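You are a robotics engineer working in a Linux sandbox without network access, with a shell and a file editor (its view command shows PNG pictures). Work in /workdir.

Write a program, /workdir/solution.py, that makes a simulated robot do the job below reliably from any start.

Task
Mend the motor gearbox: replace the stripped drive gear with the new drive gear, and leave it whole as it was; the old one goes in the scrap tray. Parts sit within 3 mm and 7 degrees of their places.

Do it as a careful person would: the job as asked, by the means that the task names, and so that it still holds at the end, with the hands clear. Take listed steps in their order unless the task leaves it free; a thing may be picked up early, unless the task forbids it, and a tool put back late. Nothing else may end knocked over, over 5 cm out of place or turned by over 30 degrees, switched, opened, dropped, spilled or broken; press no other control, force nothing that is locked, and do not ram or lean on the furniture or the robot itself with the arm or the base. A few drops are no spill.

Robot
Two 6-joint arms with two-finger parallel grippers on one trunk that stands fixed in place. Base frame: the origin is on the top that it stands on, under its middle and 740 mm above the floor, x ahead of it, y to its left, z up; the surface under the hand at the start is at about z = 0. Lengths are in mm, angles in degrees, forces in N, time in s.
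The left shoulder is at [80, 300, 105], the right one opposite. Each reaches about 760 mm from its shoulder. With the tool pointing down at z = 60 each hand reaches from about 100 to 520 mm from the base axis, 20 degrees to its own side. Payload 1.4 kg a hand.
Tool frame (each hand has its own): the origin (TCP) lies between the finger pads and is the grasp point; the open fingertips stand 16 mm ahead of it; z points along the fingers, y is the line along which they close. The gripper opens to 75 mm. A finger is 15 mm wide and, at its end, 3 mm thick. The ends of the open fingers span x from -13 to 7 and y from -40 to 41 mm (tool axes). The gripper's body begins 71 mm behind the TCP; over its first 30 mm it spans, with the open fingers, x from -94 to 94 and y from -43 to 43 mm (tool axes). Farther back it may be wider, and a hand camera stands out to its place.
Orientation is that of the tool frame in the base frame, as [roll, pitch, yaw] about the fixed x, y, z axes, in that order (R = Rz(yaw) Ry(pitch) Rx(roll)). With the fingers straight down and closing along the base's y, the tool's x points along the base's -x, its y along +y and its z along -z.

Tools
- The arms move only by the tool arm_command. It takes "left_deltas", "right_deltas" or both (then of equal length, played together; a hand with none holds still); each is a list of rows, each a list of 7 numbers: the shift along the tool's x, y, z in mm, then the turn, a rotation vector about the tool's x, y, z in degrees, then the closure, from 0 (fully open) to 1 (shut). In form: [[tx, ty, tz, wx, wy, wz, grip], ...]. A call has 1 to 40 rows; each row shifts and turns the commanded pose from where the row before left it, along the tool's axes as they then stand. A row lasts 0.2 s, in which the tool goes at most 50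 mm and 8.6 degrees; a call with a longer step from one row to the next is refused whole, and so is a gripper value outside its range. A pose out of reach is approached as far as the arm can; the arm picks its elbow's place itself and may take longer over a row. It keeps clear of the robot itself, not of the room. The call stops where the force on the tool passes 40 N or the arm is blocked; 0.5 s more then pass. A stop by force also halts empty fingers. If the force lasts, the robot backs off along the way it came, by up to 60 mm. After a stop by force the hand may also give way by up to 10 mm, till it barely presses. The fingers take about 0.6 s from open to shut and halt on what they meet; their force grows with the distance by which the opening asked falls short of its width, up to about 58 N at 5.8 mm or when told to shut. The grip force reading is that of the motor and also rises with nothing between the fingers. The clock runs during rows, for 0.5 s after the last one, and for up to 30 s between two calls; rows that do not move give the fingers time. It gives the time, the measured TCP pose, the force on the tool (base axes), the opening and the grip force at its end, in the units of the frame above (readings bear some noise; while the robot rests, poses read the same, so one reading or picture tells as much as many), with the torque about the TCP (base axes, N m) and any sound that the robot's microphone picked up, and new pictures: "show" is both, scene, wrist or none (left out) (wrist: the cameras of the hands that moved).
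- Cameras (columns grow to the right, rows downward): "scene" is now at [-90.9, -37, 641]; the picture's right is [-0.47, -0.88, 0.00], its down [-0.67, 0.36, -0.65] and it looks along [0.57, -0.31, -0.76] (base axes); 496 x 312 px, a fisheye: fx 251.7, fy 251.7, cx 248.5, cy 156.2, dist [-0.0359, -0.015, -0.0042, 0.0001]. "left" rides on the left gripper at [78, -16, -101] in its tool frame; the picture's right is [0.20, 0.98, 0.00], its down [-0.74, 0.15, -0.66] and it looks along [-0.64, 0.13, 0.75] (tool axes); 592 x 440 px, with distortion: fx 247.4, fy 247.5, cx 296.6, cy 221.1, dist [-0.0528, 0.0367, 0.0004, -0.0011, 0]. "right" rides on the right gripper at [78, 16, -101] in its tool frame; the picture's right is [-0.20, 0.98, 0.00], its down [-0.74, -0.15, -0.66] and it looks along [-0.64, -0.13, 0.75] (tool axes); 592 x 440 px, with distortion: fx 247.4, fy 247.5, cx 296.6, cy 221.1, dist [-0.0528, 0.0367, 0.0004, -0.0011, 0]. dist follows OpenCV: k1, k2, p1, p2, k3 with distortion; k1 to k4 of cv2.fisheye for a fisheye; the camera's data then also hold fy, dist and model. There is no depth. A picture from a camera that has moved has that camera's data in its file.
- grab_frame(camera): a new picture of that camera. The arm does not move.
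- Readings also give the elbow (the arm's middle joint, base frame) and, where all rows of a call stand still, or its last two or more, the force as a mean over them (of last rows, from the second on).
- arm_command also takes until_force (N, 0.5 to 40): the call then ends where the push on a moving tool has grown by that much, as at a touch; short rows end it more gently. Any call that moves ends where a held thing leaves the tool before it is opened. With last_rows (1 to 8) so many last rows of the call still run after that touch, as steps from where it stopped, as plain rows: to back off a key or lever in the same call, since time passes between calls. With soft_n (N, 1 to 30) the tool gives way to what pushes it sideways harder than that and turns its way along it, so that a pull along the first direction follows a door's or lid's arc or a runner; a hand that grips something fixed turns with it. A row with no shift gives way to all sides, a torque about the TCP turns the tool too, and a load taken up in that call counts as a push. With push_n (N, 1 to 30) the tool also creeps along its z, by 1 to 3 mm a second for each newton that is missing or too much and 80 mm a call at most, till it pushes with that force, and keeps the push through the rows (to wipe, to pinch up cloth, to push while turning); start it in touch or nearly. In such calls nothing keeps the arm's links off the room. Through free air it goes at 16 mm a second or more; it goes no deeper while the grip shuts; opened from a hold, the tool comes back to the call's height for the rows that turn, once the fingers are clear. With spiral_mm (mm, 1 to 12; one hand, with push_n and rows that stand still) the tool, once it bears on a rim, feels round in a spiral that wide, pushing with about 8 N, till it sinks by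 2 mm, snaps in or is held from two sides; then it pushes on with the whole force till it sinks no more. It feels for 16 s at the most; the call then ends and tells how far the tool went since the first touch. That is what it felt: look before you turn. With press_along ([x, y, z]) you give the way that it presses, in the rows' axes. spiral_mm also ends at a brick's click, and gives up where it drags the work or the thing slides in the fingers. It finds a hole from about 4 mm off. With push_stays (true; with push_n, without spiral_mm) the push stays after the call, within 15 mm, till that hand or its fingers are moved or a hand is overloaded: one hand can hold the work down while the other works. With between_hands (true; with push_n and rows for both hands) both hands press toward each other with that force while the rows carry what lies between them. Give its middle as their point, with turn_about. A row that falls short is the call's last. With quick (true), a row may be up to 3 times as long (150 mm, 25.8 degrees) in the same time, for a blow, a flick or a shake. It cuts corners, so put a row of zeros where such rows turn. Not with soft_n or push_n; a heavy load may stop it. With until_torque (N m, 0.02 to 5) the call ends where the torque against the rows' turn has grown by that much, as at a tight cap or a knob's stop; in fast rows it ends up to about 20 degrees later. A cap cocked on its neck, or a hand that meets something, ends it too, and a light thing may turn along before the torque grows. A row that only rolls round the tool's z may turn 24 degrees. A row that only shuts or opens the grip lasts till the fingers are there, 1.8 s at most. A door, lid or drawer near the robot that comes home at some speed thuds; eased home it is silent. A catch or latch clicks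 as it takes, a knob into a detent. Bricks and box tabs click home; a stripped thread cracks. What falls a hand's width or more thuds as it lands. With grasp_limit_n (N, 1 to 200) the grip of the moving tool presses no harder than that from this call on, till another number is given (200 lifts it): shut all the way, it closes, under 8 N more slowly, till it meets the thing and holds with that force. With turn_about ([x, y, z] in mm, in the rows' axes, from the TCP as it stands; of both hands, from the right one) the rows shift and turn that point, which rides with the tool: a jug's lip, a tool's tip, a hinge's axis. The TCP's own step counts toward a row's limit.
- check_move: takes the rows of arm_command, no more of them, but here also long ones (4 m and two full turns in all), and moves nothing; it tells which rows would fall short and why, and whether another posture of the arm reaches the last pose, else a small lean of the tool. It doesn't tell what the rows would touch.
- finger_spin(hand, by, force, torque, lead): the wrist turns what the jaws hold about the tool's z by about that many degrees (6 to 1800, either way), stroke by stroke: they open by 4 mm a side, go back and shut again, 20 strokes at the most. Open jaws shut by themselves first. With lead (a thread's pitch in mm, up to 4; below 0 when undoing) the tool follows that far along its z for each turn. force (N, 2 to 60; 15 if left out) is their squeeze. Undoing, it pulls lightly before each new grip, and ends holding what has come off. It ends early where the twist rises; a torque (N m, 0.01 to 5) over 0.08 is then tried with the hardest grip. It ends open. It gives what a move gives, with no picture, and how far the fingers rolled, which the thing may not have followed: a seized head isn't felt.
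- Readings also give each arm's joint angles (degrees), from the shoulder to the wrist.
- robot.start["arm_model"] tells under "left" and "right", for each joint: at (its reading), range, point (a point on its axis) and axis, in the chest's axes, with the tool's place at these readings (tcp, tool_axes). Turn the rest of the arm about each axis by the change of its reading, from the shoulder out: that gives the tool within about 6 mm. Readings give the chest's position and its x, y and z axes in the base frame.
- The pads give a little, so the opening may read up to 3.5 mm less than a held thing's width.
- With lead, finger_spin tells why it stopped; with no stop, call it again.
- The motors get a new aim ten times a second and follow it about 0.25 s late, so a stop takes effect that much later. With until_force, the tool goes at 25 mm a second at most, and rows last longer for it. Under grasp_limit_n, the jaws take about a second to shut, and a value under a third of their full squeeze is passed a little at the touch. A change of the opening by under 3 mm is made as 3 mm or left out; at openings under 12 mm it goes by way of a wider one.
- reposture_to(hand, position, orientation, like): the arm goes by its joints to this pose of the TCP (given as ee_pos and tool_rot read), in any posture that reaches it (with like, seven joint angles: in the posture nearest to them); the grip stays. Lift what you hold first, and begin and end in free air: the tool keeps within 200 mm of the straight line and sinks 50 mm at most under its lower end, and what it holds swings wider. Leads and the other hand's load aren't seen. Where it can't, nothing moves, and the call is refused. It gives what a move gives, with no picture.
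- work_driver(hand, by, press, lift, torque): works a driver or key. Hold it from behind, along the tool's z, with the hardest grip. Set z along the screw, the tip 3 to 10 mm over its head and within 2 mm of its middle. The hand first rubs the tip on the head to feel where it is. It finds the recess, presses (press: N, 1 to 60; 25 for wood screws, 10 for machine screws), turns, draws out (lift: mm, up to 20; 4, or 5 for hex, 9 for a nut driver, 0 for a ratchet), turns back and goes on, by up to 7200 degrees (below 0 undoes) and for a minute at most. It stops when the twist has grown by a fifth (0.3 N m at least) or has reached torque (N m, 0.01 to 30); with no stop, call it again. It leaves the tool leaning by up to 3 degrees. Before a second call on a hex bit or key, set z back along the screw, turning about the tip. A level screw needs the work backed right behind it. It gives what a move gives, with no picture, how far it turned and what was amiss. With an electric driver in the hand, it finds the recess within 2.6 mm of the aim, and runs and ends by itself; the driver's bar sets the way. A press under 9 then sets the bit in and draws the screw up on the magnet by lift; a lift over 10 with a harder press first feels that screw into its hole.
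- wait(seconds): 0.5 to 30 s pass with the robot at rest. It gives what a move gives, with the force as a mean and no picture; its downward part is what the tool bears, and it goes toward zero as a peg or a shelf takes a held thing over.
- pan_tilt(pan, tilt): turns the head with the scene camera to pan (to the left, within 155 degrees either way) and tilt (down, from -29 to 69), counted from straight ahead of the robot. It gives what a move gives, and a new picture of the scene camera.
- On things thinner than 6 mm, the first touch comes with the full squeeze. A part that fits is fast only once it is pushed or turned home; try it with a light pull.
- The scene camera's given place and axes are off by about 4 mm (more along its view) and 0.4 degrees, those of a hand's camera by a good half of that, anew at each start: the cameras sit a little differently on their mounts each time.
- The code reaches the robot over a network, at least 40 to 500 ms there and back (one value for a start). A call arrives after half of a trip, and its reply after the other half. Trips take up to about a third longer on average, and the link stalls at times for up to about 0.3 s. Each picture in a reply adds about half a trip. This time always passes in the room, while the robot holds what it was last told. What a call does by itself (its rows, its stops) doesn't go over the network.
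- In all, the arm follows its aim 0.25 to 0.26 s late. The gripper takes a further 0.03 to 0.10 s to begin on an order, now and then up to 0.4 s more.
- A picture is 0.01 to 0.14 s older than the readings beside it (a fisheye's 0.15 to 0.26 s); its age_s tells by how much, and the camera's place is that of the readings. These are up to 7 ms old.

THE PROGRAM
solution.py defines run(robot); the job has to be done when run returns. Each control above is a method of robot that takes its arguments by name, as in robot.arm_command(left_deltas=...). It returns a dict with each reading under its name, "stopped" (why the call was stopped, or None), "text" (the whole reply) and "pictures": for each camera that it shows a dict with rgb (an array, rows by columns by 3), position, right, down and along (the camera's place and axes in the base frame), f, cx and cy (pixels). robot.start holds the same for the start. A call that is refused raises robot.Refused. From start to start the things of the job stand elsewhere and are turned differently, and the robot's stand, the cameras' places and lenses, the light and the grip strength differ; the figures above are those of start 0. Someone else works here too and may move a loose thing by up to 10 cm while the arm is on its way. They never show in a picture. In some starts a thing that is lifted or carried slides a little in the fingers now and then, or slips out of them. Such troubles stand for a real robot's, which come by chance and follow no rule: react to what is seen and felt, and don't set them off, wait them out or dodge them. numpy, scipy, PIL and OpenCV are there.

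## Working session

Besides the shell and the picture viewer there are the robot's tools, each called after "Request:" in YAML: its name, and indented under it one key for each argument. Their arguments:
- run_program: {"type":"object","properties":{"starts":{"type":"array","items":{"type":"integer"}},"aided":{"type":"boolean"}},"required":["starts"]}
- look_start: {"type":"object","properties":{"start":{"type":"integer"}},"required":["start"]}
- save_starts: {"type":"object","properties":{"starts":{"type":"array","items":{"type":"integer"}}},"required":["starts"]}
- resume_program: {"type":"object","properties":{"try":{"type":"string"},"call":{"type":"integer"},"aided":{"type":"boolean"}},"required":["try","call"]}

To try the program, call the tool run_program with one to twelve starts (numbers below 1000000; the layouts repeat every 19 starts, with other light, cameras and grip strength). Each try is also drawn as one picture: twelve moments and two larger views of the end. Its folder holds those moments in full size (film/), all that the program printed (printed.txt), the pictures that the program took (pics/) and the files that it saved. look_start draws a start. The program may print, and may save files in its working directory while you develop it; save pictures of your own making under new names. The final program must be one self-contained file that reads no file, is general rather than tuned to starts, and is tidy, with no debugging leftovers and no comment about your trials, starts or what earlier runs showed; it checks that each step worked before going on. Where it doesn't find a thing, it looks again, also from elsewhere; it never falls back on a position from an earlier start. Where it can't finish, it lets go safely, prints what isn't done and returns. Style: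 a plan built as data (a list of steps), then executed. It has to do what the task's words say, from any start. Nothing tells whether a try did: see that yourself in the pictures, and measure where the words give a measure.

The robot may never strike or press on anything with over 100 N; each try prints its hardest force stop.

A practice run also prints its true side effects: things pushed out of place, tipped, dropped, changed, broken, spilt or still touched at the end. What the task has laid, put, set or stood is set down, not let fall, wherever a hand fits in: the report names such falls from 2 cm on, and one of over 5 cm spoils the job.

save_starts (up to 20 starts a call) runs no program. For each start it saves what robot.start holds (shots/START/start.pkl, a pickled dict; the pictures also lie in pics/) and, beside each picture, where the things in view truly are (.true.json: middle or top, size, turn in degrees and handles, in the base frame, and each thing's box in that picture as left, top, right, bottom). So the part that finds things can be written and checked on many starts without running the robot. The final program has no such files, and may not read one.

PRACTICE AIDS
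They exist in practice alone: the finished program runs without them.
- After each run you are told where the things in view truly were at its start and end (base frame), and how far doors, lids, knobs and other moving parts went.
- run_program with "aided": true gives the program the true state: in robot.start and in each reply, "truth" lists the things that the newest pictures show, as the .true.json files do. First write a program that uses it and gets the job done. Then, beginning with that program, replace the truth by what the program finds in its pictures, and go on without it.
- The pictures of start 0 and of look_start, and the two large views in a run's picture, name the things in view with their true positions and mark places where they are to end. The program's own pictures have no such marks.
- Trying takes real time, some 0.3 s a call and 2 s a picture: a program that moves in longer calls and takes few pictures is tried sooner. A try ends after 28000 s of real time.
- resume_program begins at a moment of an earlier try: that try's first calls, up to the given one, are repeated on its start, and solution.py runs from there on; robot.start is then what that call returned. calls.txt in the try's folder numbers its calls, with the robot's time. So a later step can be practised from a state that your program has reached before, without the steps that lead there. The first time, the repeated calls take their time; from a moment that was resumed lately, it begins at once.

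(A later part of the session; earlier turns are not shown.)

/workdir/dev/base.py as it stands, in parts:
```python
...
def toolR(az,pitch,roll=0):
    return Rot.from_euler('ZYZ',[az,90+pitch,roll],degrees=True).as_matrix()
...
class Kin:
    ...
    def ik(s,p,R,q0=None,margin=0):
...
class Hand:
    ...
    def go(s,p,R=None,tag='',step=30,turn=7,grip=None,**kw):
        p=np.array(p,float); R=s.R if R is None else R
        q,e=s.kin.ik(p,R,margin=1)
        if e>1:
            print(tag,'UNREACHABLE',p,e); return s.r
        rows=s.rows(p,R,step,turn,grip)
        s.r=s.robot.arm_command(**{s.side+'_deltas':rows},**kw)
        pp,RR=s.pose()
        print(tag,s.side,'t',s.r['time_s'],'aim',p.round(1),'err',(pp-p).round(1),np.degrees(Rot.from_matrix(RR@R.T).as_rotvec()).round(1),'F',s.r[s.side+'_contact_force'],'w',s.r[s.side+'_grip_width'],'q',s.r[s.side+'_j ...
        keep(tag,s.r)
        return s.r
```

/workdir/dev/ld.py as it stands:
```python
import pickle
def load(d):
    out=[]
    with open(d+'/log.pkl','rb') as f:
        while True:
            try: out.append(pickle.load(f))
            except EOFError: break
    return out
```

View /tmp/b.png

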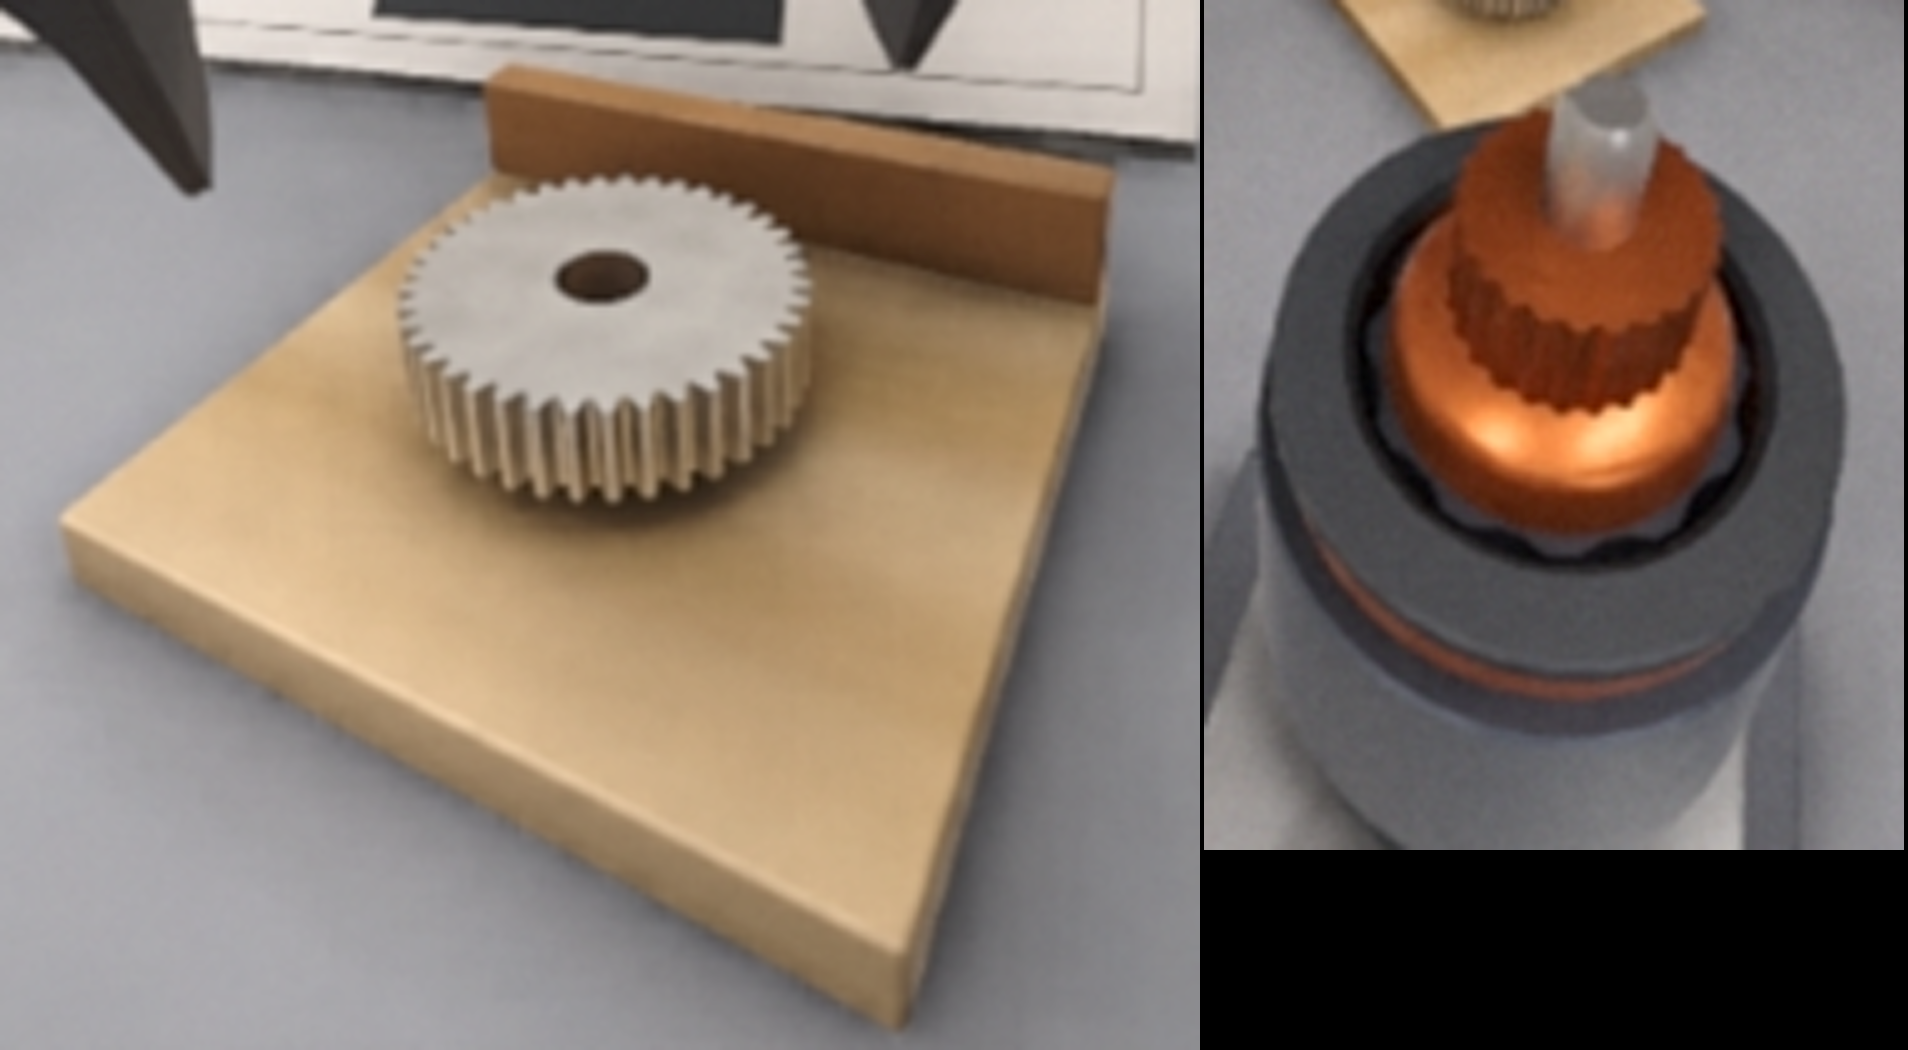

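```bash
mkdir -p /workdir/src && cd /workdir/src && cat > a_head.py <<'E'
import re
from dataclasses import dataclass

import cv2
import numpy as np
from scipy.spatial import ConvexHull
from scipy.spatial.transform import Rotation


# ----------------------------------------------------------------------------- frames

UP = np.array([0.0, 0.0, 1.0])


def turn(vector):
    """The rotation matrix of a rotation vector in degrees."""
    return cv2.Rodrigues(np.radians(np.asarray(vector, float)))[0]


def turn_of(rotation):
    """The rotation vector, in degrees, of a rotation matrix."""
    return Rotation.from_matrix(rotation).as_rotvec(degrees=True)


def frame(place=(0, 0, 0), rotation=None):
    pose = np.eye(4)
    pose[:3, 3] = place
    if rotation is not None:
        pose[:3, :3] = rotation
    return pose


def upright(x, y, yaw=0.0, z=0.0):
    return frame((x, y, z), turn((0, 0, yaw)))


def inverse(pose):
    return frame(-pose[:3, :3].T @ pose[:3, 3], pose[:3, :3].T)


def carry(pose, points):
    return np.asarray(points, float) @ pose[:3, :3].T + pose[:3, 3]


def nudge(six):
    """The frame of a shift (mm) and a turn (degrees)."""
    return frame(six[:3], turn(six[3:]))


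def shifted(pose, by):
    return frame(pose[:3, 3] + by, pose[:3, :3])


def heading(vector):
    return float(np.degrees(np.arctan2(vector[1], vector[0])))


def bearing(angle):
    return np.array([np.cos(np.radians(angle)), np.sin(np.radians(angle)), 0.0])


def wrap(angle, period=360.0):
    return (angle + period / 2) % period - period / 2


def unit(vectors):
    return vectors / np.maximum(np.linalg.norm(vectors, axis=-1, keepdims=True), 1e-9)


def tool_axes(toward, pitch):
    """Fingers that close level and point `pitch` degrees below the heading `toward`."""
    return turn((0, 0, toward)) @ turn((0, 90 + pitch, 0))


E
cat > b_shape.py <<'E'
# ----------------------------------------------------------------------------- shapes

def tone(rgb):
    """Log brightness, warmth and greenness: their steps outlast a change of light."""
    log = np.log(np.asarray(rgb, np.float32) + 20)
    red, green, blue = log[..., 0], log[..., 1], log[..., 2]
    return np.stack([0.2 * red + 0.3 * green + 0.1 * blue, red - blue,
                     1.5 * (green - 0.5 * (red + blue))], axis=-1)


COLOURS = {  # a face that looks up, a face that looks sideways
    "table": ((132, 132, 138), (132, 132, 138)),
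    "iron": ((85, 85, 92), (55, 56, 62)),
    "black": ((62, 62, 64), (35, 35, 37)),
    "blue": ((62, 64, 75), (45, 50, 62)),
    "orange": ((210, 95, 55), (175, 70, 38)),
    "copper": ((160, 72, 28), (140, 60, 20)),
    "zinc": ((170, 170, 168), (125, 125, 123)),
    "steel": ((165, 163, 160), (115, 110, 105)),
    "brass": ((190, 155, 70), (140, 110, 45)),
    "seal": ((45, 60, 115), (45, 60, 115)),
    "pine": ((205, 170, 115), (145, 115, 72)),
    "oak": ((190, 138, 88), (128, 80, 40)),
    "red": ((150, 28, 28), (120, 20, 20)),
    "hole": ((45, 35, 28), (45, 35, 28)),
}
TONES = {name: tone(faces) for name, faces in COLOURS.items()}


class Solid:
    """An upright prism whose outline is a rectangle (half sides a, b) grown by r.

    `edges` names those worth looking for: t(op), f(oot), s(ides), h(ole in the top).
    """

    def __init__(self, colour, z0, z1, r, x=0.0, y=0.0, a=0.0, b=0.0, hole=0.0, edges="tfs"):
        self.colour, self.edges = colour, edges
        self.z0, self.z1, self.r, self.hole = z0, z1, r, hole
        self.centre, self.half = np.array([x, y], float), np.array([a, b], float)
        angles = np.radians(np.arange(0, 360, 15 if r > 3 else 45))
        normals = np.c_[np.cos(angles), np.sin(angles), 0 * angles]
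        reach = normals[:, :2] @ self.centre + np.abs(normals[:, :2]) @ self.half + r
        self.planes = np.vstack([np.c_[normals, -reach], [0, 0, 1, -z1], [0, 0, -1, z0]])
        self.middle = np.array([x, y, (z0 + z1) / 2])
        self.bound = np.hypot(np.hypot(a, b) + r, (z1 - z0) / 2) + 1
        self.rim = self.outline()

    def outline(self):
        """Points round the outline, as (corner signs, angle of the normal, length in mm)."""
        step = np.clip((self.r + self.half.max()) / 10, 1.0, 5.0)
        corners = np.array([(1, 1), (-1, 1), (-1, -1), (1, -1), (1, 1)], float)
        rows = []
        for k in range(4):
            count = int(self.r * np.pi / 2 / step) if self.r > 2 else 0
            rows += [(*corners[k], (k + (i + 0.5) / count) * np.pi / 2, self.r * np.pi / 2 / count)
                     for i in range(count)]
            length = 2 * self.half[k % 2]
            count = int(length / step)
            rows += [(*(corners[k] + (corners[k + 1] - corners[k]) * (i + 0.5) / count),
                      (k + 1) * np.pi / 2, length / count) for i in range(count)]
        return np.array(rows)

    def lines(self, eye):
        """Edge samples seen from `eye`: rows of (signs, angle, length, radius, z, kind)."""
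        rows = []
        for kind, z, r in (("t", self.z1, self.r), ("f", self.z0, self.r), ("h", self.z1, self.hole)):
            if kind in self.edges:
                rim = self.rim * (1, 1, 1, r / self.r)
                rows.append(np.c_[rim, np.tile((r, z, "tfhs".index(kind)), (len(rim), 1))])
        if "s" in self.edges:
            count = max(2, int((self.z1 - self.z0) / 2))
            length = (self.z1 - self.z0) / count
            for signs in ((1, 1), (-1, 1), (-1, -1), (1, -1)):
                away = eye[:2] - self.centre - self.half * signs
                spread = np.arccos(min(1.0, self.r / np.linalg.norm(away)))
                for angle in np.arctan2(away[1], away[0]) + np.array([spread, -spread]):
                    if np.cos(angle) * signs[0] >= 0 and np.sin(angle) * signs[1] >= 0:
                        rows.append(np.array([(*signs, angle, length, self.r, self.z0 + (i + 0.5) * length, 3)
                                              for i in range(count)]))
        return np.vstack(rows) if rows else np.zeros((0, 7))


def cylinder(colour, z0, z1, r, **more):
    return Solid(colour, z0, z1, r, **more)


def block(colour, z0, z1, length, width, bevel=0.5, **more):
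    return Solid(colour, z0, z1, bevel, a=length / 2 - bevel, b=width / 2 - bevel, **more)


def entry(planes, eye, rays):
    """Where rays from `eye` enter a convex body (inf if never), and by which plane."""
    height = planes[:, :3] @ eye + planes[:, 3]
    slope = rays @ planes[:, :3].T
    slope[np.abs(slope) < 1e-9] = 1e-9
    at = -height / slope
    inward = np.where(slope < 0, at, -np.inf)
    first, last = inward.max(axis=1), np.where(slope > 0, at, np.inf).min(axis=1)
    return np.where((first < last) & (last > 0), first, np.inf), inward.argmax(axis=1)


E
cat > d_view.py <<'E'
# ----------------------------------------------------------------------------- pictures

class View:
    """One picture with its lens; `blinds` are convex bodies that hide what lies behind them."""

    def __init__(self, picture, blinds=()):
        self.focal = np.array([picture["f"], picture["fy"]])
        self.centre = np.array([picture["cx"], picture["cy"]])
        self.dist = np.asarray(picture["dist"], float)
        self.fisheye = picture["model"] == "fisheye"
        self.blinds = list(blinds)
        rgb = np.asarray(picture["rgb"], np.float32)
        self.size = np.array(rgb.shape[1::-1])
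        self.smooth = cv2.GaussianBlur(rgb, (0, 0), 0.6)
        self.tones = {}

    def tone(self, blur):
        if blur not in self.tones:
            self.tones[blur] = cv2.GaussianBlur(tone(self.smooth), (0, 0), blur)
        return self.tones[blur]

    def project(self, points):
        k = self.dist
        if self.fisheye:
            radius = np.maximum(np.hypot(points[..., 0], points[..., 1]), 1e-9)
            angle = np.arctan2(radius, points[..., 2])
            flat = points[..., :2] * (angle * np.polyval([*k[::-1], 1], angle ** 2) / radius)[..., None]
        else:
            x, y = (np.clip(points[..., i] / np.maximum(points[..., 2], 1.0), -2, 2) for i in (0, 1))
            r2 = x * x + y * y
            gain = 1 + r2 * (k[0] + r2 * (k[1] + r2 * k[4]))
            flat = np.stack([x * gain + 2 * k[2] * x * y + k[3] * (r2 + 2 * x * x),
                             y * gain + 2 * k[3] * x * y + k[2] * (r2 + 2 * y * y)], axis=-1)
        return self.centre + self.focal * flat

    def inside(self, pixels, margin=5):
        return ((pixels > margin) & (pixels < self.size - 1 - margin)).all(axis=-1)

    @staticmethod
    def read(image, pixels):
        pixels = pixels.astype(np.float32)
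        return cv2.remap(image, pixels[..., 0], pixels[..., 1], cv2.INTER_LINEAR,
                         borderMode=cv2.BORDER_REPLICATE)


def cast(rays, shapes, poses):
    """The distance and the tone of the first solid that each ray meets."""
    depth = np.full(len(rays), np.inf)
    tones = np.tile(TONES["table"][0], (len(rays), 1))
    for solids, pose in zip(shapes, poses):
        eye, local = inverse(pose)[:3, 3], rays @ pose[:3, :3]
        for solid in solids:
            toward = solid.middle - eye
            near = np.flatnonzero(local @ toward > np.sqrt(max(toward @ toward - solid.bound ** 2, 0)))
            if len(near):
                at, plane = entry(solid.planes, eye, local[near])
                nearer = at < depth[near]
                near, at, side = near[nearer], at[nearer], plane[nearer] != len(solid.planes) - 2
                depth[near], tones[near] = at, TONES[solid.colour][side.astype(int)]
                if solid.hole:
                    off = (eye + local[near] * at[:, None])[:, :2] - solid.centre
                    tones[near[~side & (np.linalg.norm(off, axis=1) < solid.hole)]] = TONES["hole"][0]
    return depth, tones


class Edges:
    """Samples along the edges that the shapes would show at these poses (camera frame)."""

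    def __init__(self, view, shapes, poses):
        points, tangents, tables = [], [], []
        for body, (solids, pose) in enumerate(zip(shapes, poses)):
            eye = inverse(pose)[:3, 3]
            for number, solid in enumerate(solids):
                rows = solid.lines(eye)
                out = np.c_[np.cos(rows[:, 2]), np.sin(rows[:, 2])]
                flat = solid.centre + rows[:, :2] * solid.half + out * rows[:, 4:5]
                along = np.where(rows[:, 6:7] == 3, UP, np.c_[-out[:, 1], out[:, 0], 0 * out[:, 0]])
                points.append(carry(pose, np.c_[flat, rows[:, 5]]))
                tangents.append(along @ pose[:3, :3].T * rows[:, 3:4])
                tables.append(np.c_[rows, np.tile((body, number), (len(rows), 1))])
        points, tangents, table = np.vstack(points), np.vstack(tangents), np.vstack(tables)
        keep = (points[:, 2] > 20) & view.inside(view.project(points))
        points, tangents, table = points[keep], tangents[keep], table[keep]

        rays, distance = unit(points), np.linalg.norm(points, axis=1)
        across = unit(np.cross(rays, tangents))
        aside = across * 1.3 / view.focal[0]
        (depth_a, tone_a), (depth_b, tone_b) = (cast(unit(rays + s * aside), shapes, poses) for s in (1, -1))
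        keep = cast(rays, shapes, poses)[0] > distance - 1.2
        keep &= np.maximum(depth_a, depth_b) > distance - 3
        for planes in view.blinds:
            keep &= entry(planes, np.zeros(3), rays)[0] > distance
        self.points, self.table, self.step = points[keep], table[keep], (tone_a - tone_b)[keep]
        self.body = self.table[:, 7].astype(int)
        self.pixels = view.project(self.points)
        self.slopes = np.stack([view.project(self.points + axis) - self.pixels for axis in 0.1 * np.eye(3)],
                               axis=-1) / 0.1
        along = np.einsum("nij,nj->ni", self.slopes, tangents[keep])
        normal = unit(along[:, ::-1] * (1, -1))
        self.normal = normal * np.sign(np.einsum("ni,nij,nj->n", normal, self.slopes, across[keep]))[:, None]
        self.length = np.linalg.norm(along, axis=1)

    def motion(self, twists):
        """Pixels moved for a unit of each parameter, given each body's (shift, turn) for it."""
        twist = twists[self.body]
        moved = twist[:, :, :3] + np.cross(twist[:, :, 3:], self.points[:, None])
        return np.einsum("nij,nkj->nik", self.slopes, moved)

    def likeness(self, view, moves, gap, chosen=slice(None)):
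        """How like the expected steps of tone those in the picture are, from -1 to 1."""
        image, pixels = view.tone(gap / 2), self.pixels[chosen] + moves
        aside, step = gap * self.normal[chosen], self.step[chosen]
        seen = view.read(image, pixels + aside) - view.read(image, pixels - aside)
        return 2 * (seen * step).sum(-1) / ((seen ** 2).sum(-1) + (step ** 2).sum(-1) + 0.01)

    def match(self, view, spread):
        """For each sample, the offset along its normal to the likeliest edge, and its worth."""
        offsets = np.arange(-np.ceil(2.5 * spread) - 2, np.ceil(2.5 * spread) + 2.1, 0.5)
        line = self.pixels[:, None] + offsets[None, :, None] * self.normal[:, None]
        along = (self.normal[:, ::-1] * (1, -1))[:, None]
        profile = sum(view.read(view.smooth, line + s * along) for s in (-1, 0, 1)) / 3
        strength = np.linalg.norm(profile[:, 5:-1] - profile[:, 3:-3], axis=-1)
        strength = np.c_[np.linalg.norm(profile[:, 3:5] - profile[:, 1:3], axis=-1), strength]
        before, peak, after = strength[:, :-2], strength[:, 1:-1], strength[:, 2:]
        tones = tone(profile)
        seen, step = tones[:, 6:] - tones[:, :-6], self.step[:, None]
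        agree = (seen * step).sum(-1) / np.sqrt(((seen ** 2).sum(-1) + 0.003) * ((step ** 2).sum(-1) + 0.003))
        sure = np.clip(np.linalg.norm(step, axis=-1) / 0.3, 0, 1)
        worth = (1 - sure) * 0.6 + sure * np.clip(agree, 0, 1) ** 2
        worth = worth * peak ** 2 / (peak ** 2 + 100) * ((peak >= before) & (peak > after))
        best = (worth * np.exp(-0.5 * (offsets[3:-3] / spread) ** 2)).argmax(axis=1)
        at = np.arange(len(best)), best
        bend = np.minimum(before[at] - 2 * peak[at] + after[at], -1e-6)
        return offsets[3:-3][best] + 0.25 * np.clip((before[at] - after[at]) / bend, -1, 1), worth[at]


def twists_of(place, values, poses, active):
    """Each body's motion in the camera frame for a unit of each active parameter."""
    twists = np.zeros((len(poses), len(values), 6))
    backs = np.array([inverse(pose) for pose in poses])
    for k in active:
        change = (np.array(place(values + 0.01 * np.eye(len(values))[k])) @ backs - np.eye(4)) / 0.01
        twists[:, k] = np.c_[change[:, :3, 3], change[:, 2, 1], change[:, 0, 2], change[:, 1, 0]]
    return twists


def search(view, shapes, place, mean, cov, active, rng):
    """The likeliest parameters within the whole doubt `cov`, by narrowing random trials."""
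    values, spread, weigh = mean, cov, np.linalg.inv(cov)
    for gap in (6, 6, 4, 4, 3, 2, 2):
        poses = place(values)
        edges = Edges(view, shapes, poses)
        weight = edges.length * np.clip(np.linalg.norm(edges.step, axis=1), 0, 0.5)
        if weight.sum() < 5:
            break
        chosen = rng.choice(len(weight), 250, p=weight / weight.sum())
        motion = edges.motion(twists_of(place, values, poses, active))[chosen]
        if np.sqrt(np.einsum("nik,kl,nil->n", motion, spread, motion).mean()) < gap / 3:
            continue
        trials = rng.standard_normal((1500, len(mean))) @ np.linalg.cholesky(spread).T
        trials[0] = 0
        moves = (trials @ motion.reshape(-1, len(mean)).T).reshape(len(trials), -1, 2)
        off = values + trials - mean
        score = edges.likeness(view, moves, gap, chosen).mean(axis=1) - 0.003 * ((off @ weigh) * off).sum(axis=1)
        best = trials[np.argsort(-score)[:40]]
        values = values + best[:6].mean(axis=0)
        seen = np.einsum("nik,nil->kl", motion, motion) / len(chosen)
        scatter = np.mean(np.sum((best - best[:6].mean(axis=0)) @ seen * (best - best[:6].mean(axis=0)), axis=1))
        spread = np.linalg.inv(weigh + seen * 6 / max(scatter, 0.5 * gap ** 2))
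    return values


@dataclass
class Fit:
    values: np.ndarray
    cov: np.ndarray
    shown: np.ndarray  # for each body, the pixels of edge that it should show
    found: np.ndarray  # and the share of them that the picture bears out
    edges: Edges


def refine(view, shapes, place, mean, cov, active, values, spreads=(3, 2, 1.3, 1, 0.8)):
    """Settles the parameters on the picture's edges, as a Kalman update of (mean, cov)."""
    weigh = np.linalg.inv(cov)
    for spread in spreads:
        poses = place(values)
        edges = Edges(view, shapes, poses)
        if len(edges.body) < 10:
            return Fit(mean, cov, np.zeros(len(shapes)), np.zeros(len(shapes)), edges)
        offset, worth = edges.match(view, spread)
        slope = np.einsum("ni,nik->nk", edges.normal, edges.motion(twists_of(place, values, poses, active)))
        _, line = np.unique(edges.table[:, 6:9] @ (1, 1000, 10), return_inverse=True)
        share = edges.length / (4 + np.bincount(line, edges.length)[line] / 12)
        change = np.zeros(len(values))
        for _ in range(4):
            miss = offset - slope @ change
            weight = share * worth / (1 + (miss / (0.7 * spread)) ** 2) ** 2 / 0.5 ** 2
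            gain = weigh + slope.T @ (slope * weight[:, None])
            change = np.linalg.solve(gain, slope.T @ (weight * offset) + weigh @ (mean - values))
        values = values + change
    edges.miss, edges.weight, edges.worth = miss, weight, worth
    clear = edges.length * np.clip(np.linalg.norm(edges.step, axis=1) / 0.3, 0.1, 1)
    shown = np.bincount(edges.body, clear, len(shapes))
    found = np.bincount(edges.body, clear * (np.abs(miss) < 1.0) * (worth > 0.25), len(shapes))
    return Fit(values, np.linalg.inv(gain), shown, found / np.maximum(shown, 1), edges)


E
cat > c_models.py <<'E'
SPINDLE, MOTOR = -12.5, 13.0
SHAPES = {
    "case": [block("iron", 0, 12, 132, 110, 1.5),
             cylinder("iron", 12, 24, 23, x=SPINDLE),
             cylinder("orange", 24, 52, 19, x=SPINDLE, edges=""),
             Solid("orange", 52, 62, 28, a=11.5, edges="ts")],
    "cover": [Solid("zinc", 0, 48, 27.5, a=11.5, edges="ts")],
    "coil": [cylinder("black", 0, 2.5, 25), cylinder("copper", 2.5, 9, 24, edges=""), cylinder("blue", 9, 43, 27),
             cylinder("copper", 43, 49.5, 24, edges=""), cylinder("black", 49.5, 52, 26)],
    "armature": [cylinder("copper", 100, 112, 15, edges="s"), cylinder("copper", 112, 126, 10.5, edges="ts"), cylinder("steel", 126, 138, 4, edges="s")],
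    "board": [block("pine", 0, 10, 270, 230), block("oak", 10, 25, 270, 6, y=112), block("oak", 10, 65, 32, 32, x=10, y=70)],
    "spares": [block("pine", 0, 10, 90, 90), block("oak", 10, 25, 90, 6, y=42)],
    "gear": [cylinder("steel", 0, 10, 20.5, hole=5, edges="tfsh")],
    "tray": [block("red", 0, 28, 110, 110, 10, edges="t")],
}
E
cd ../dev; cat > vz.py <<'E'
import sys,os
src=''.join(open('/workdir/src/'+f).read() for f in ('a_head.py','b_shape.py','c_models.py','d_view.py'))
exec(compile(src,'src','exec'))
np.set_printoptions(suppress=True,linewidth=200,precision=2)
from ld import load
def campose(p):
    return frame(p['position'],Rotation.from_matrix(np.array([p['right'],p['down'],p['along']]).T).as_matrix())
def toolpose(r,side): return frame(r[side+'_ee_pos'],Rotation.from_euler('xyz',r[side+'_tool_rot'],degrees=True).as_matrix())
def crude_blinds(cam_in_tool,w):
    out=[]; back=inverse(cam_in_tool)
    for s in (1,-1):
        P=[(x,s*(w/2+y),z) for x,y,z in [(10,-3,19),(10,5,19),(-3,-3,19),(-3,5,19),(10,-3,-62),(10,28,-62),(-42,-3,-62),(-42,28,-62),(10,28,-48),(-36,28,-48)]]
        out.append(ConvexHull(carry(back,P)).equations)
    P=[(x,y,z) for x in (-60,14) for y in (-68,68) for z in (-140,-58)]
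    out.append(ConvexHull(carry(back,P)).equations)
    return out
def overlay(pic,edges,sc=2,flip=True):
    im=cv2.resize(np.ascontiguousarray(pic['rgb'][:,:,::-1]),None,fx=sc,fy=sc,interpolation=cv2.INTER_CUBIC)
    miss=getattr(edges,'miss',np.zeros(len(edges.pixels))); worth=getattr(edges,'worth',np.ones(len(edges.pixels)))
    for p,m,w in zip(edges.pixels,miss,worth):
        c=(0,255,0) if abs(m)<1 and w>0.25 else (255,0,255)
        q=np.round((p+0.5)*sc-0.5).astype(int)
        if 0<=q[0]<im.shape[1] and 0<=q[1]<im.shape[0]: im[q[1],q[0]]=c; im[q[1]:q[1]+(2 if sc>=2 else 1),q[0]:q[0]+(2 if sc>=2 else 1)]=c
    return np.ascontiguousarray(im[::-1,::-1]) if flip and pic['model']!='fisheye' else im
def tile(ims,cols,out):
    h=max(i.shape[0] for i in ims); w=max(i.shape[1] for i in ims)
    ims=[np.pad(i,((0,h-i.shape[0]),(0,w-i.shape[1]),(0,0))) for i in ims]
    while len(ims)%cols: ims.append(np.zeros_like(ims[0]))
    cv2.imwrite(out,np.vstack([np.hstack(ims[i:i+cols]) for i in range(0,len(ims),cols)]))
def truth_world(truth):
    T={t['name']:t for t in truth}; W={}
    def up(n,z=0): return upright(*T[n]['centre'][:2],T[n]['yaw'],z)
    W['case']=up('drill gear case'); W['cover']=W['case']@frame((0,0,62)); W['coil']=W['case']@frame((MOTOR,0,110)); W['armature']=W['case']@frame((MOTOR,0,56))
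    W['board']=up('strip-down board'); W['spares']=up('spares board'); W['gear']=W['spares']@frame((0,-5,17)); W['tray']=up('scrap tray')
    return W
E
cat > /tmp/o.py <<'E'
import sys; sys.path.insert(0,'/workdir/dev')
from vz import *
import time
L=load('/workdir/runs/003_start2'); W=truth_world(L[4][1]['truth']); names=list(W); shapes=[SHAPES[n] for n in names]
ims=[]; rng=np.random.default_rng(0)
for i in (5,6,8,12,15,19,21,23,25):
    r=L[i][1]; side=list(r['pictures'])[0]; p=r['pictures'][side]; C=campose(p); T=toolpose(r,side); M=inverse(T)@C
    t0=time.time()
    v=View(p,crude_blinds(M,r[side+'_grip_width']))
    place=lambda x:(lambda b:[b@W[n] for n in names])(inverse(T@nudge(x)@M))
    cov=np.diag([8,8,8,2.5,2.5,2.5])**2.
    x=search(v,shapes,place,np.zeros(6),cov,range(6),rng); t1=time.time()
    f=refine(v,shapes,place,np.zeros(6),cov,range(6),x)
    print(i,x,f.values,np.sqrt(np.diag(f.cov)),f.found,round(t1-t0,2),round(time.time()-t1,2))
    ims.append(overlay(p,f.edges,1))
tile(ims,3,'/tmp/a.png')
E
python3 /tmp/o.py
```

```text
5 [-7.56 -4.51 -5.3   1.22 -2.13 -0.4 ] [-2.78 -1.14 -6.08  2.14 -3.69  0.2 ] [0.87 0.58 0.28 0.18 0.29 0.12] [0.  0.  0.  0.  0.7 0.  0.  0. ] 0.55 0.07
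6 [-0.76 -2.58 -5.52  1.25 -4.33  0.35] [-0.73 -0.7  -5.84  1.82 -4.31  0.21] [0.34 0.61 0.26 0.2  0.13 0.15] [0.   0.   0.   0.   0.66 0.   0.   0.  ] 0.5 0.07
8 [-0.96 -1.09 -7.67  1.55 -4.59  0.22] [-1.58  0.11 -7.47  1.95 -4.27  0.25] [0.15 0.42 0.17 0.16 0.09 0.11] [0.   0.   0.   0.   0.74 0.   0.   0.  ] 0.48 0.07
12 [ -2.15 -14.12  -6.26   1.57  -3.57   0.14] [ -2.86 -13.43  -5.6    1.54  -3.62   0.31] [0.24 0.26 0.22 0.07 0.09 0.06] [0.49 0.17 0.75 0.   0.71 0.98 0.   0.88] 0.56 0.12
15 [ -3.   -16.41  -5.23   1.45  -3.4   -0.07] [ -3.31 -16.13  -5.31   1.52  -3.55   0.01] [0.31 0.27 0.37 0.08 0.07 0.05] [0.47 0.35 0.52 0.84 0.78 0.91 0.29 0.93] 0.53 0.13
19 [-3.26  2.17 -0.98  3.53 -2.7  -0.41] [-4.39  0.91 -0.51  2.78 -2.   -0.55] [0.24 0.28 0.2  0.11 0.14 0.04] [0.45 0.   0.   0.   0.52 0.54 0.47 0.56] 0.47 0.07
21 [-5.68  0.75 -3.06  2.77 -1.25 -0.17] [-5.53  0.55 -3.21  2.89 -2.37 -0.83] [0.14 0.16 0.2  0.08 0.12 0.05] [0.67 0.   0.   0.   0.52 0.55 0.24 0.  ] 0.48 0.07
23 [-8.56  3.25  1.49  3.13 -2.16 -0.81] [-9.75  3.03  1.9   3.5  -2.13 -0.54] [0.28 0.17 0.27 0.07 0.08 0.06] [0.47 0.95 0.53 0.82 0.74 0.71 0.27 0.  ] 0.58 0.15
25 [-8.15  2.85  0.44  2.68 -2.19 -0.79] [-8.38  2.03  0.49  2.78 -2.2  -0.77] [0.25 0.18 0.18 0.08 0.1  0.05] [0.26 0.62 0.86 0.96 0.89 0.62 0.   0.  ] 0.54 0.13
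```

View /tmp/a.png

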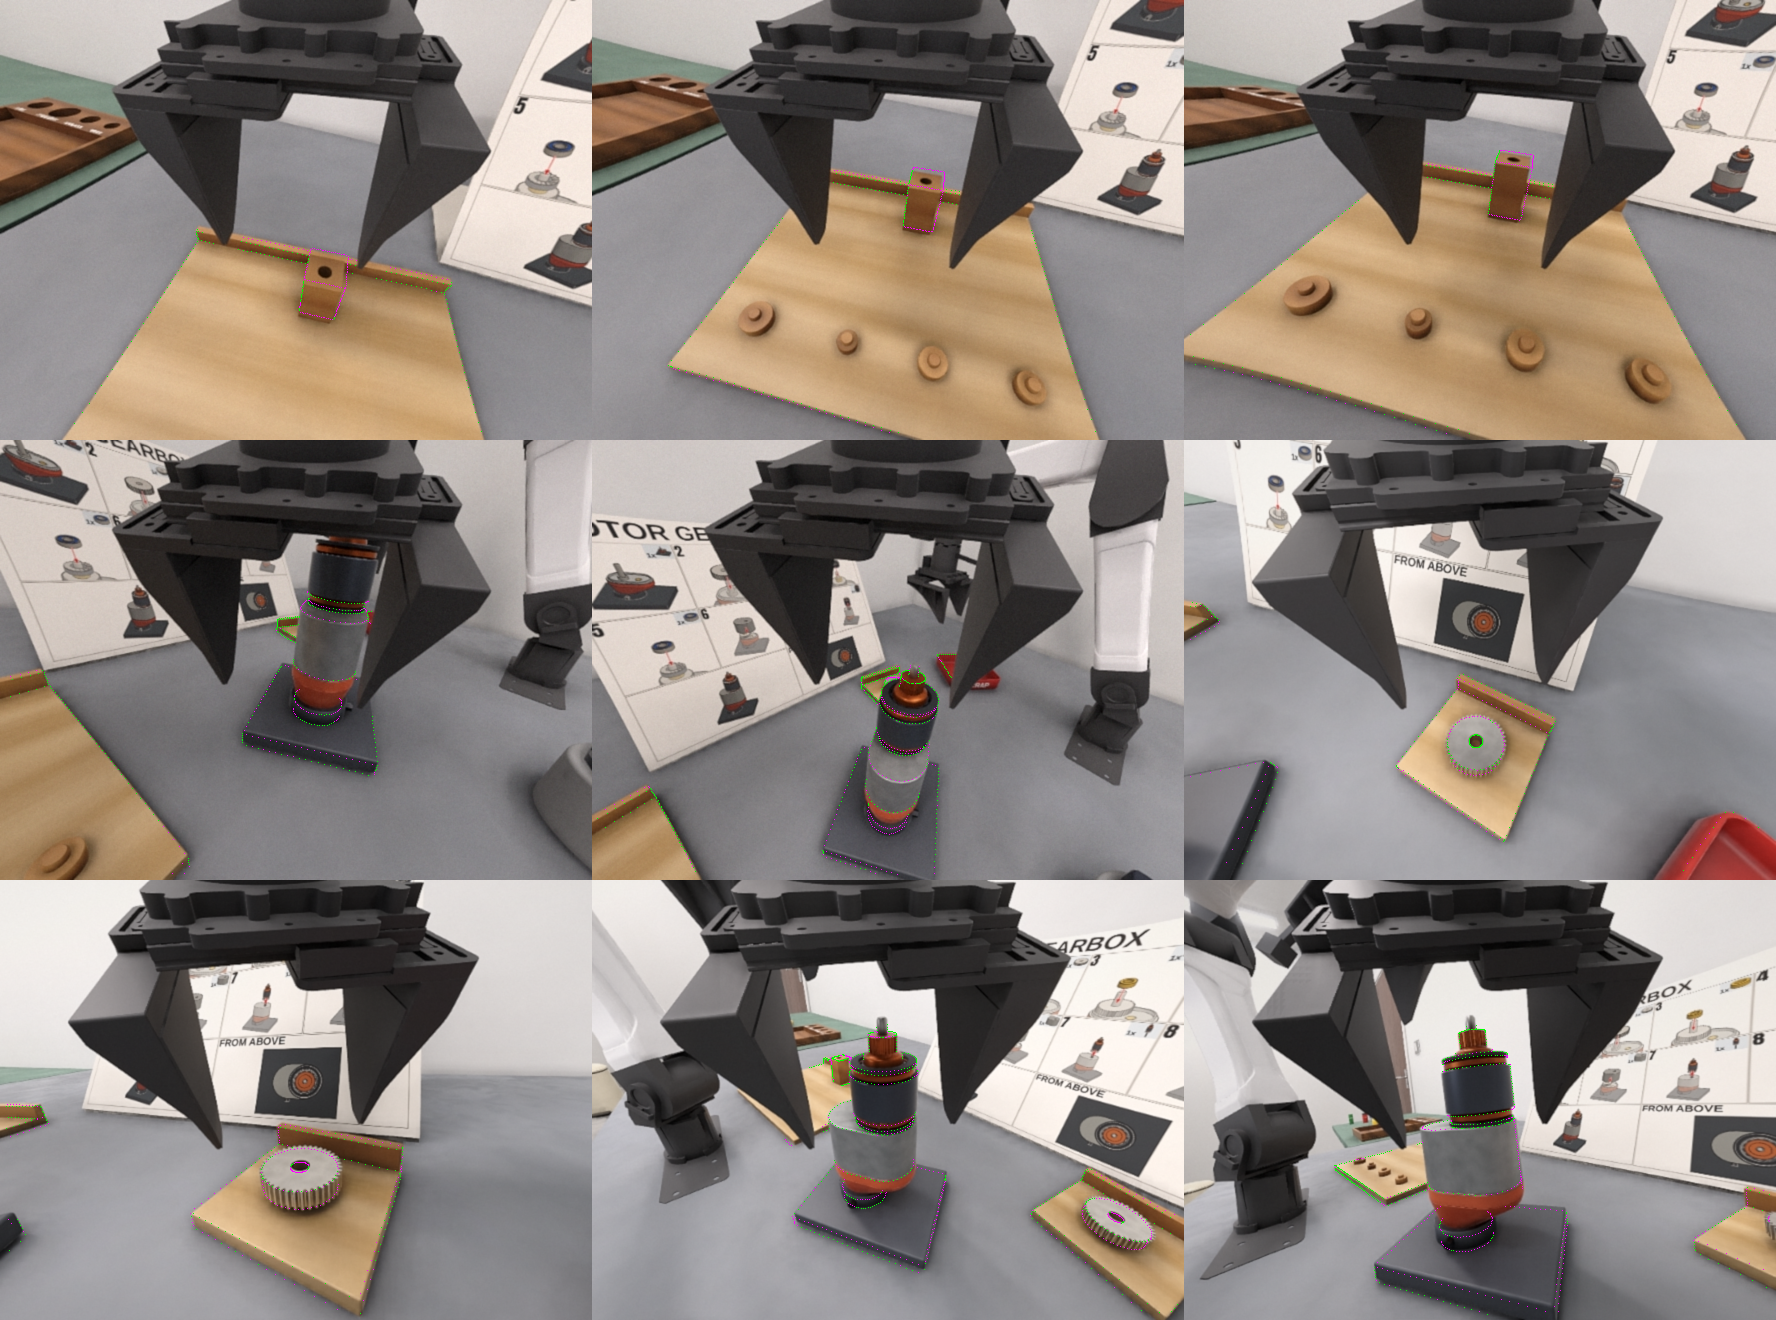

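```bash
cd /workdir/dev && python3 - <<'E'
b=open('base.py').read()
b=b.replace("        keep(tag,s.r)\n","        if 'out of reach' in s.r['text'] or s.r['stopped']:\n            print('   ',[l for l in s.r['text'].split('\\n') if 'reach' in l]); s.p,s.R=pp,RR\n        s.r['cmd']=(s.p.copy(),s.R.copy()); keep(tag,s.r)\n")
open('base.py','w').write(b)
E
cat > e3.py <<'E'
def run(robot):
    L=Hand(robot,'left'); Rr=Hand(robot,'right')
    keep('start',robot.start)
    T={t['name']:t for t in robot.start['truth']}
    G=np.array(T['drill gear case']['centre']); B=np.array(T['strip-down board']['centre']); S=np.array(T['drive gear']['centre'])
    def around(H,c,az,d,z,pitch,tag,roll=0,show='wrist',**k):
        a=np.radians(az); H.go([c[0]-d*np.cos(a),c[1]-d*np.sin(a),z],toolR(az,pitch,roll),tag,show=show,**k)
    ab=L.az(B)
    around(L,B,ab,-10,130,88,'board')
    around(L,B,ab,-60,100,88,'board',roll=30)
    around(L,B,ab,0,60,80,'board',roll=-30)
    around(L,B,ab,-20,120,60,'board')
    around(L,B,ab,-40,200,70,'board',grip=1)
    around(L,B,ab,-90,230,60,'board',grip=0.5)
    around(L,B,ab-20,-20,160,75,'board',grip=0)
    az=L.az(G)
    around(L,G,az,110,160,75,'gb')
    around(L,G,az,90,100,85,'gb')
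    around(L,G,az+20,90,120,65,'gb')
    around(L,G,az-20,90,130,65,'gb')
    around(L,G,az,70,170,50,'gb')
    around(L,G,az,70,240,60,'gb')
    around(L,G,az,10,245,62,'gb')
    around(L,G,az,80,230,65,'gb',roll=25)
    around(L,G,az,80,160,65,'step')
    p0=L.p.copy(); u=np.array([np.cos(np.radians(az)),np.sin(np.radians(az)),0]); v=np.array([-u[1],u[0],0]); w=np.array([0,0,1.])
    for d in (u,v,w):
        for k in (1,2,3,5,4,3,2,0,-2,0):
            L.go(p0+d*k,None,'step',show='wrist' if k in (2,5,0,-2) else 'none')
    L.go([350,330,180],toolR(0,70),'x',show='none')
    around(Rr,S,Rr.az(S),0,100,90,'spare')
    around(Rr,S,Rr.az(S),-20,55,85,'spare',roll=30)
    around(Rr,S,Rr.az(S),0,55,60,'spare')
    around(Rr,S,Rr.az(S),0,150,70,'spare')
    az=Rr.az(G)
    around(Rr,G,az,110,160,70,'gb')
    around(Rr,G,az,90,90,70,'gb')
    around(Rr,G,az,80,90,45,'gb')
    around(Rr,G,az,70,170,45,'gb')
    around(Rr,G,az,80,240,50,'gb')
    Rr.go([300,-230,250],toolR(20,55),'x',show='none')
    if abs(G[0]-366)<2 and abs(G[1]-107)<2:
        L.go([400,300,140],toolR(0,70),'x',show='none')
        for pitch in (100,90,80,70,60,50,40,30):
            for z in (25,70,110,150,200,250):
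                p,R=L.p.copy(),L.R.copy()
                rs=[r for r in range(100,500,10) if L.kin.ik(np.array([60+r,300,z]),toolR(0,pitch),margin=2)[1]<1]
                if not rs: continue
                r0=min(rs[-1],380)
                rows=L.rows(np.array([60+r0,300,z]),toolR(0,pitch),1000,1000); rows+=L.rows(np.array([60+100,300,z]),toolR(0,pitch),10,1000)
                L.p,L.R=p,R
                t=robot.check_move(left_deltas=rows)
                print('CHECK',pitch,z,r0,rs[0],t['text'][:260].replace('\n',' | '))
E
cat base.py e3.py > ../solution.py
```

```text
(no output)
```

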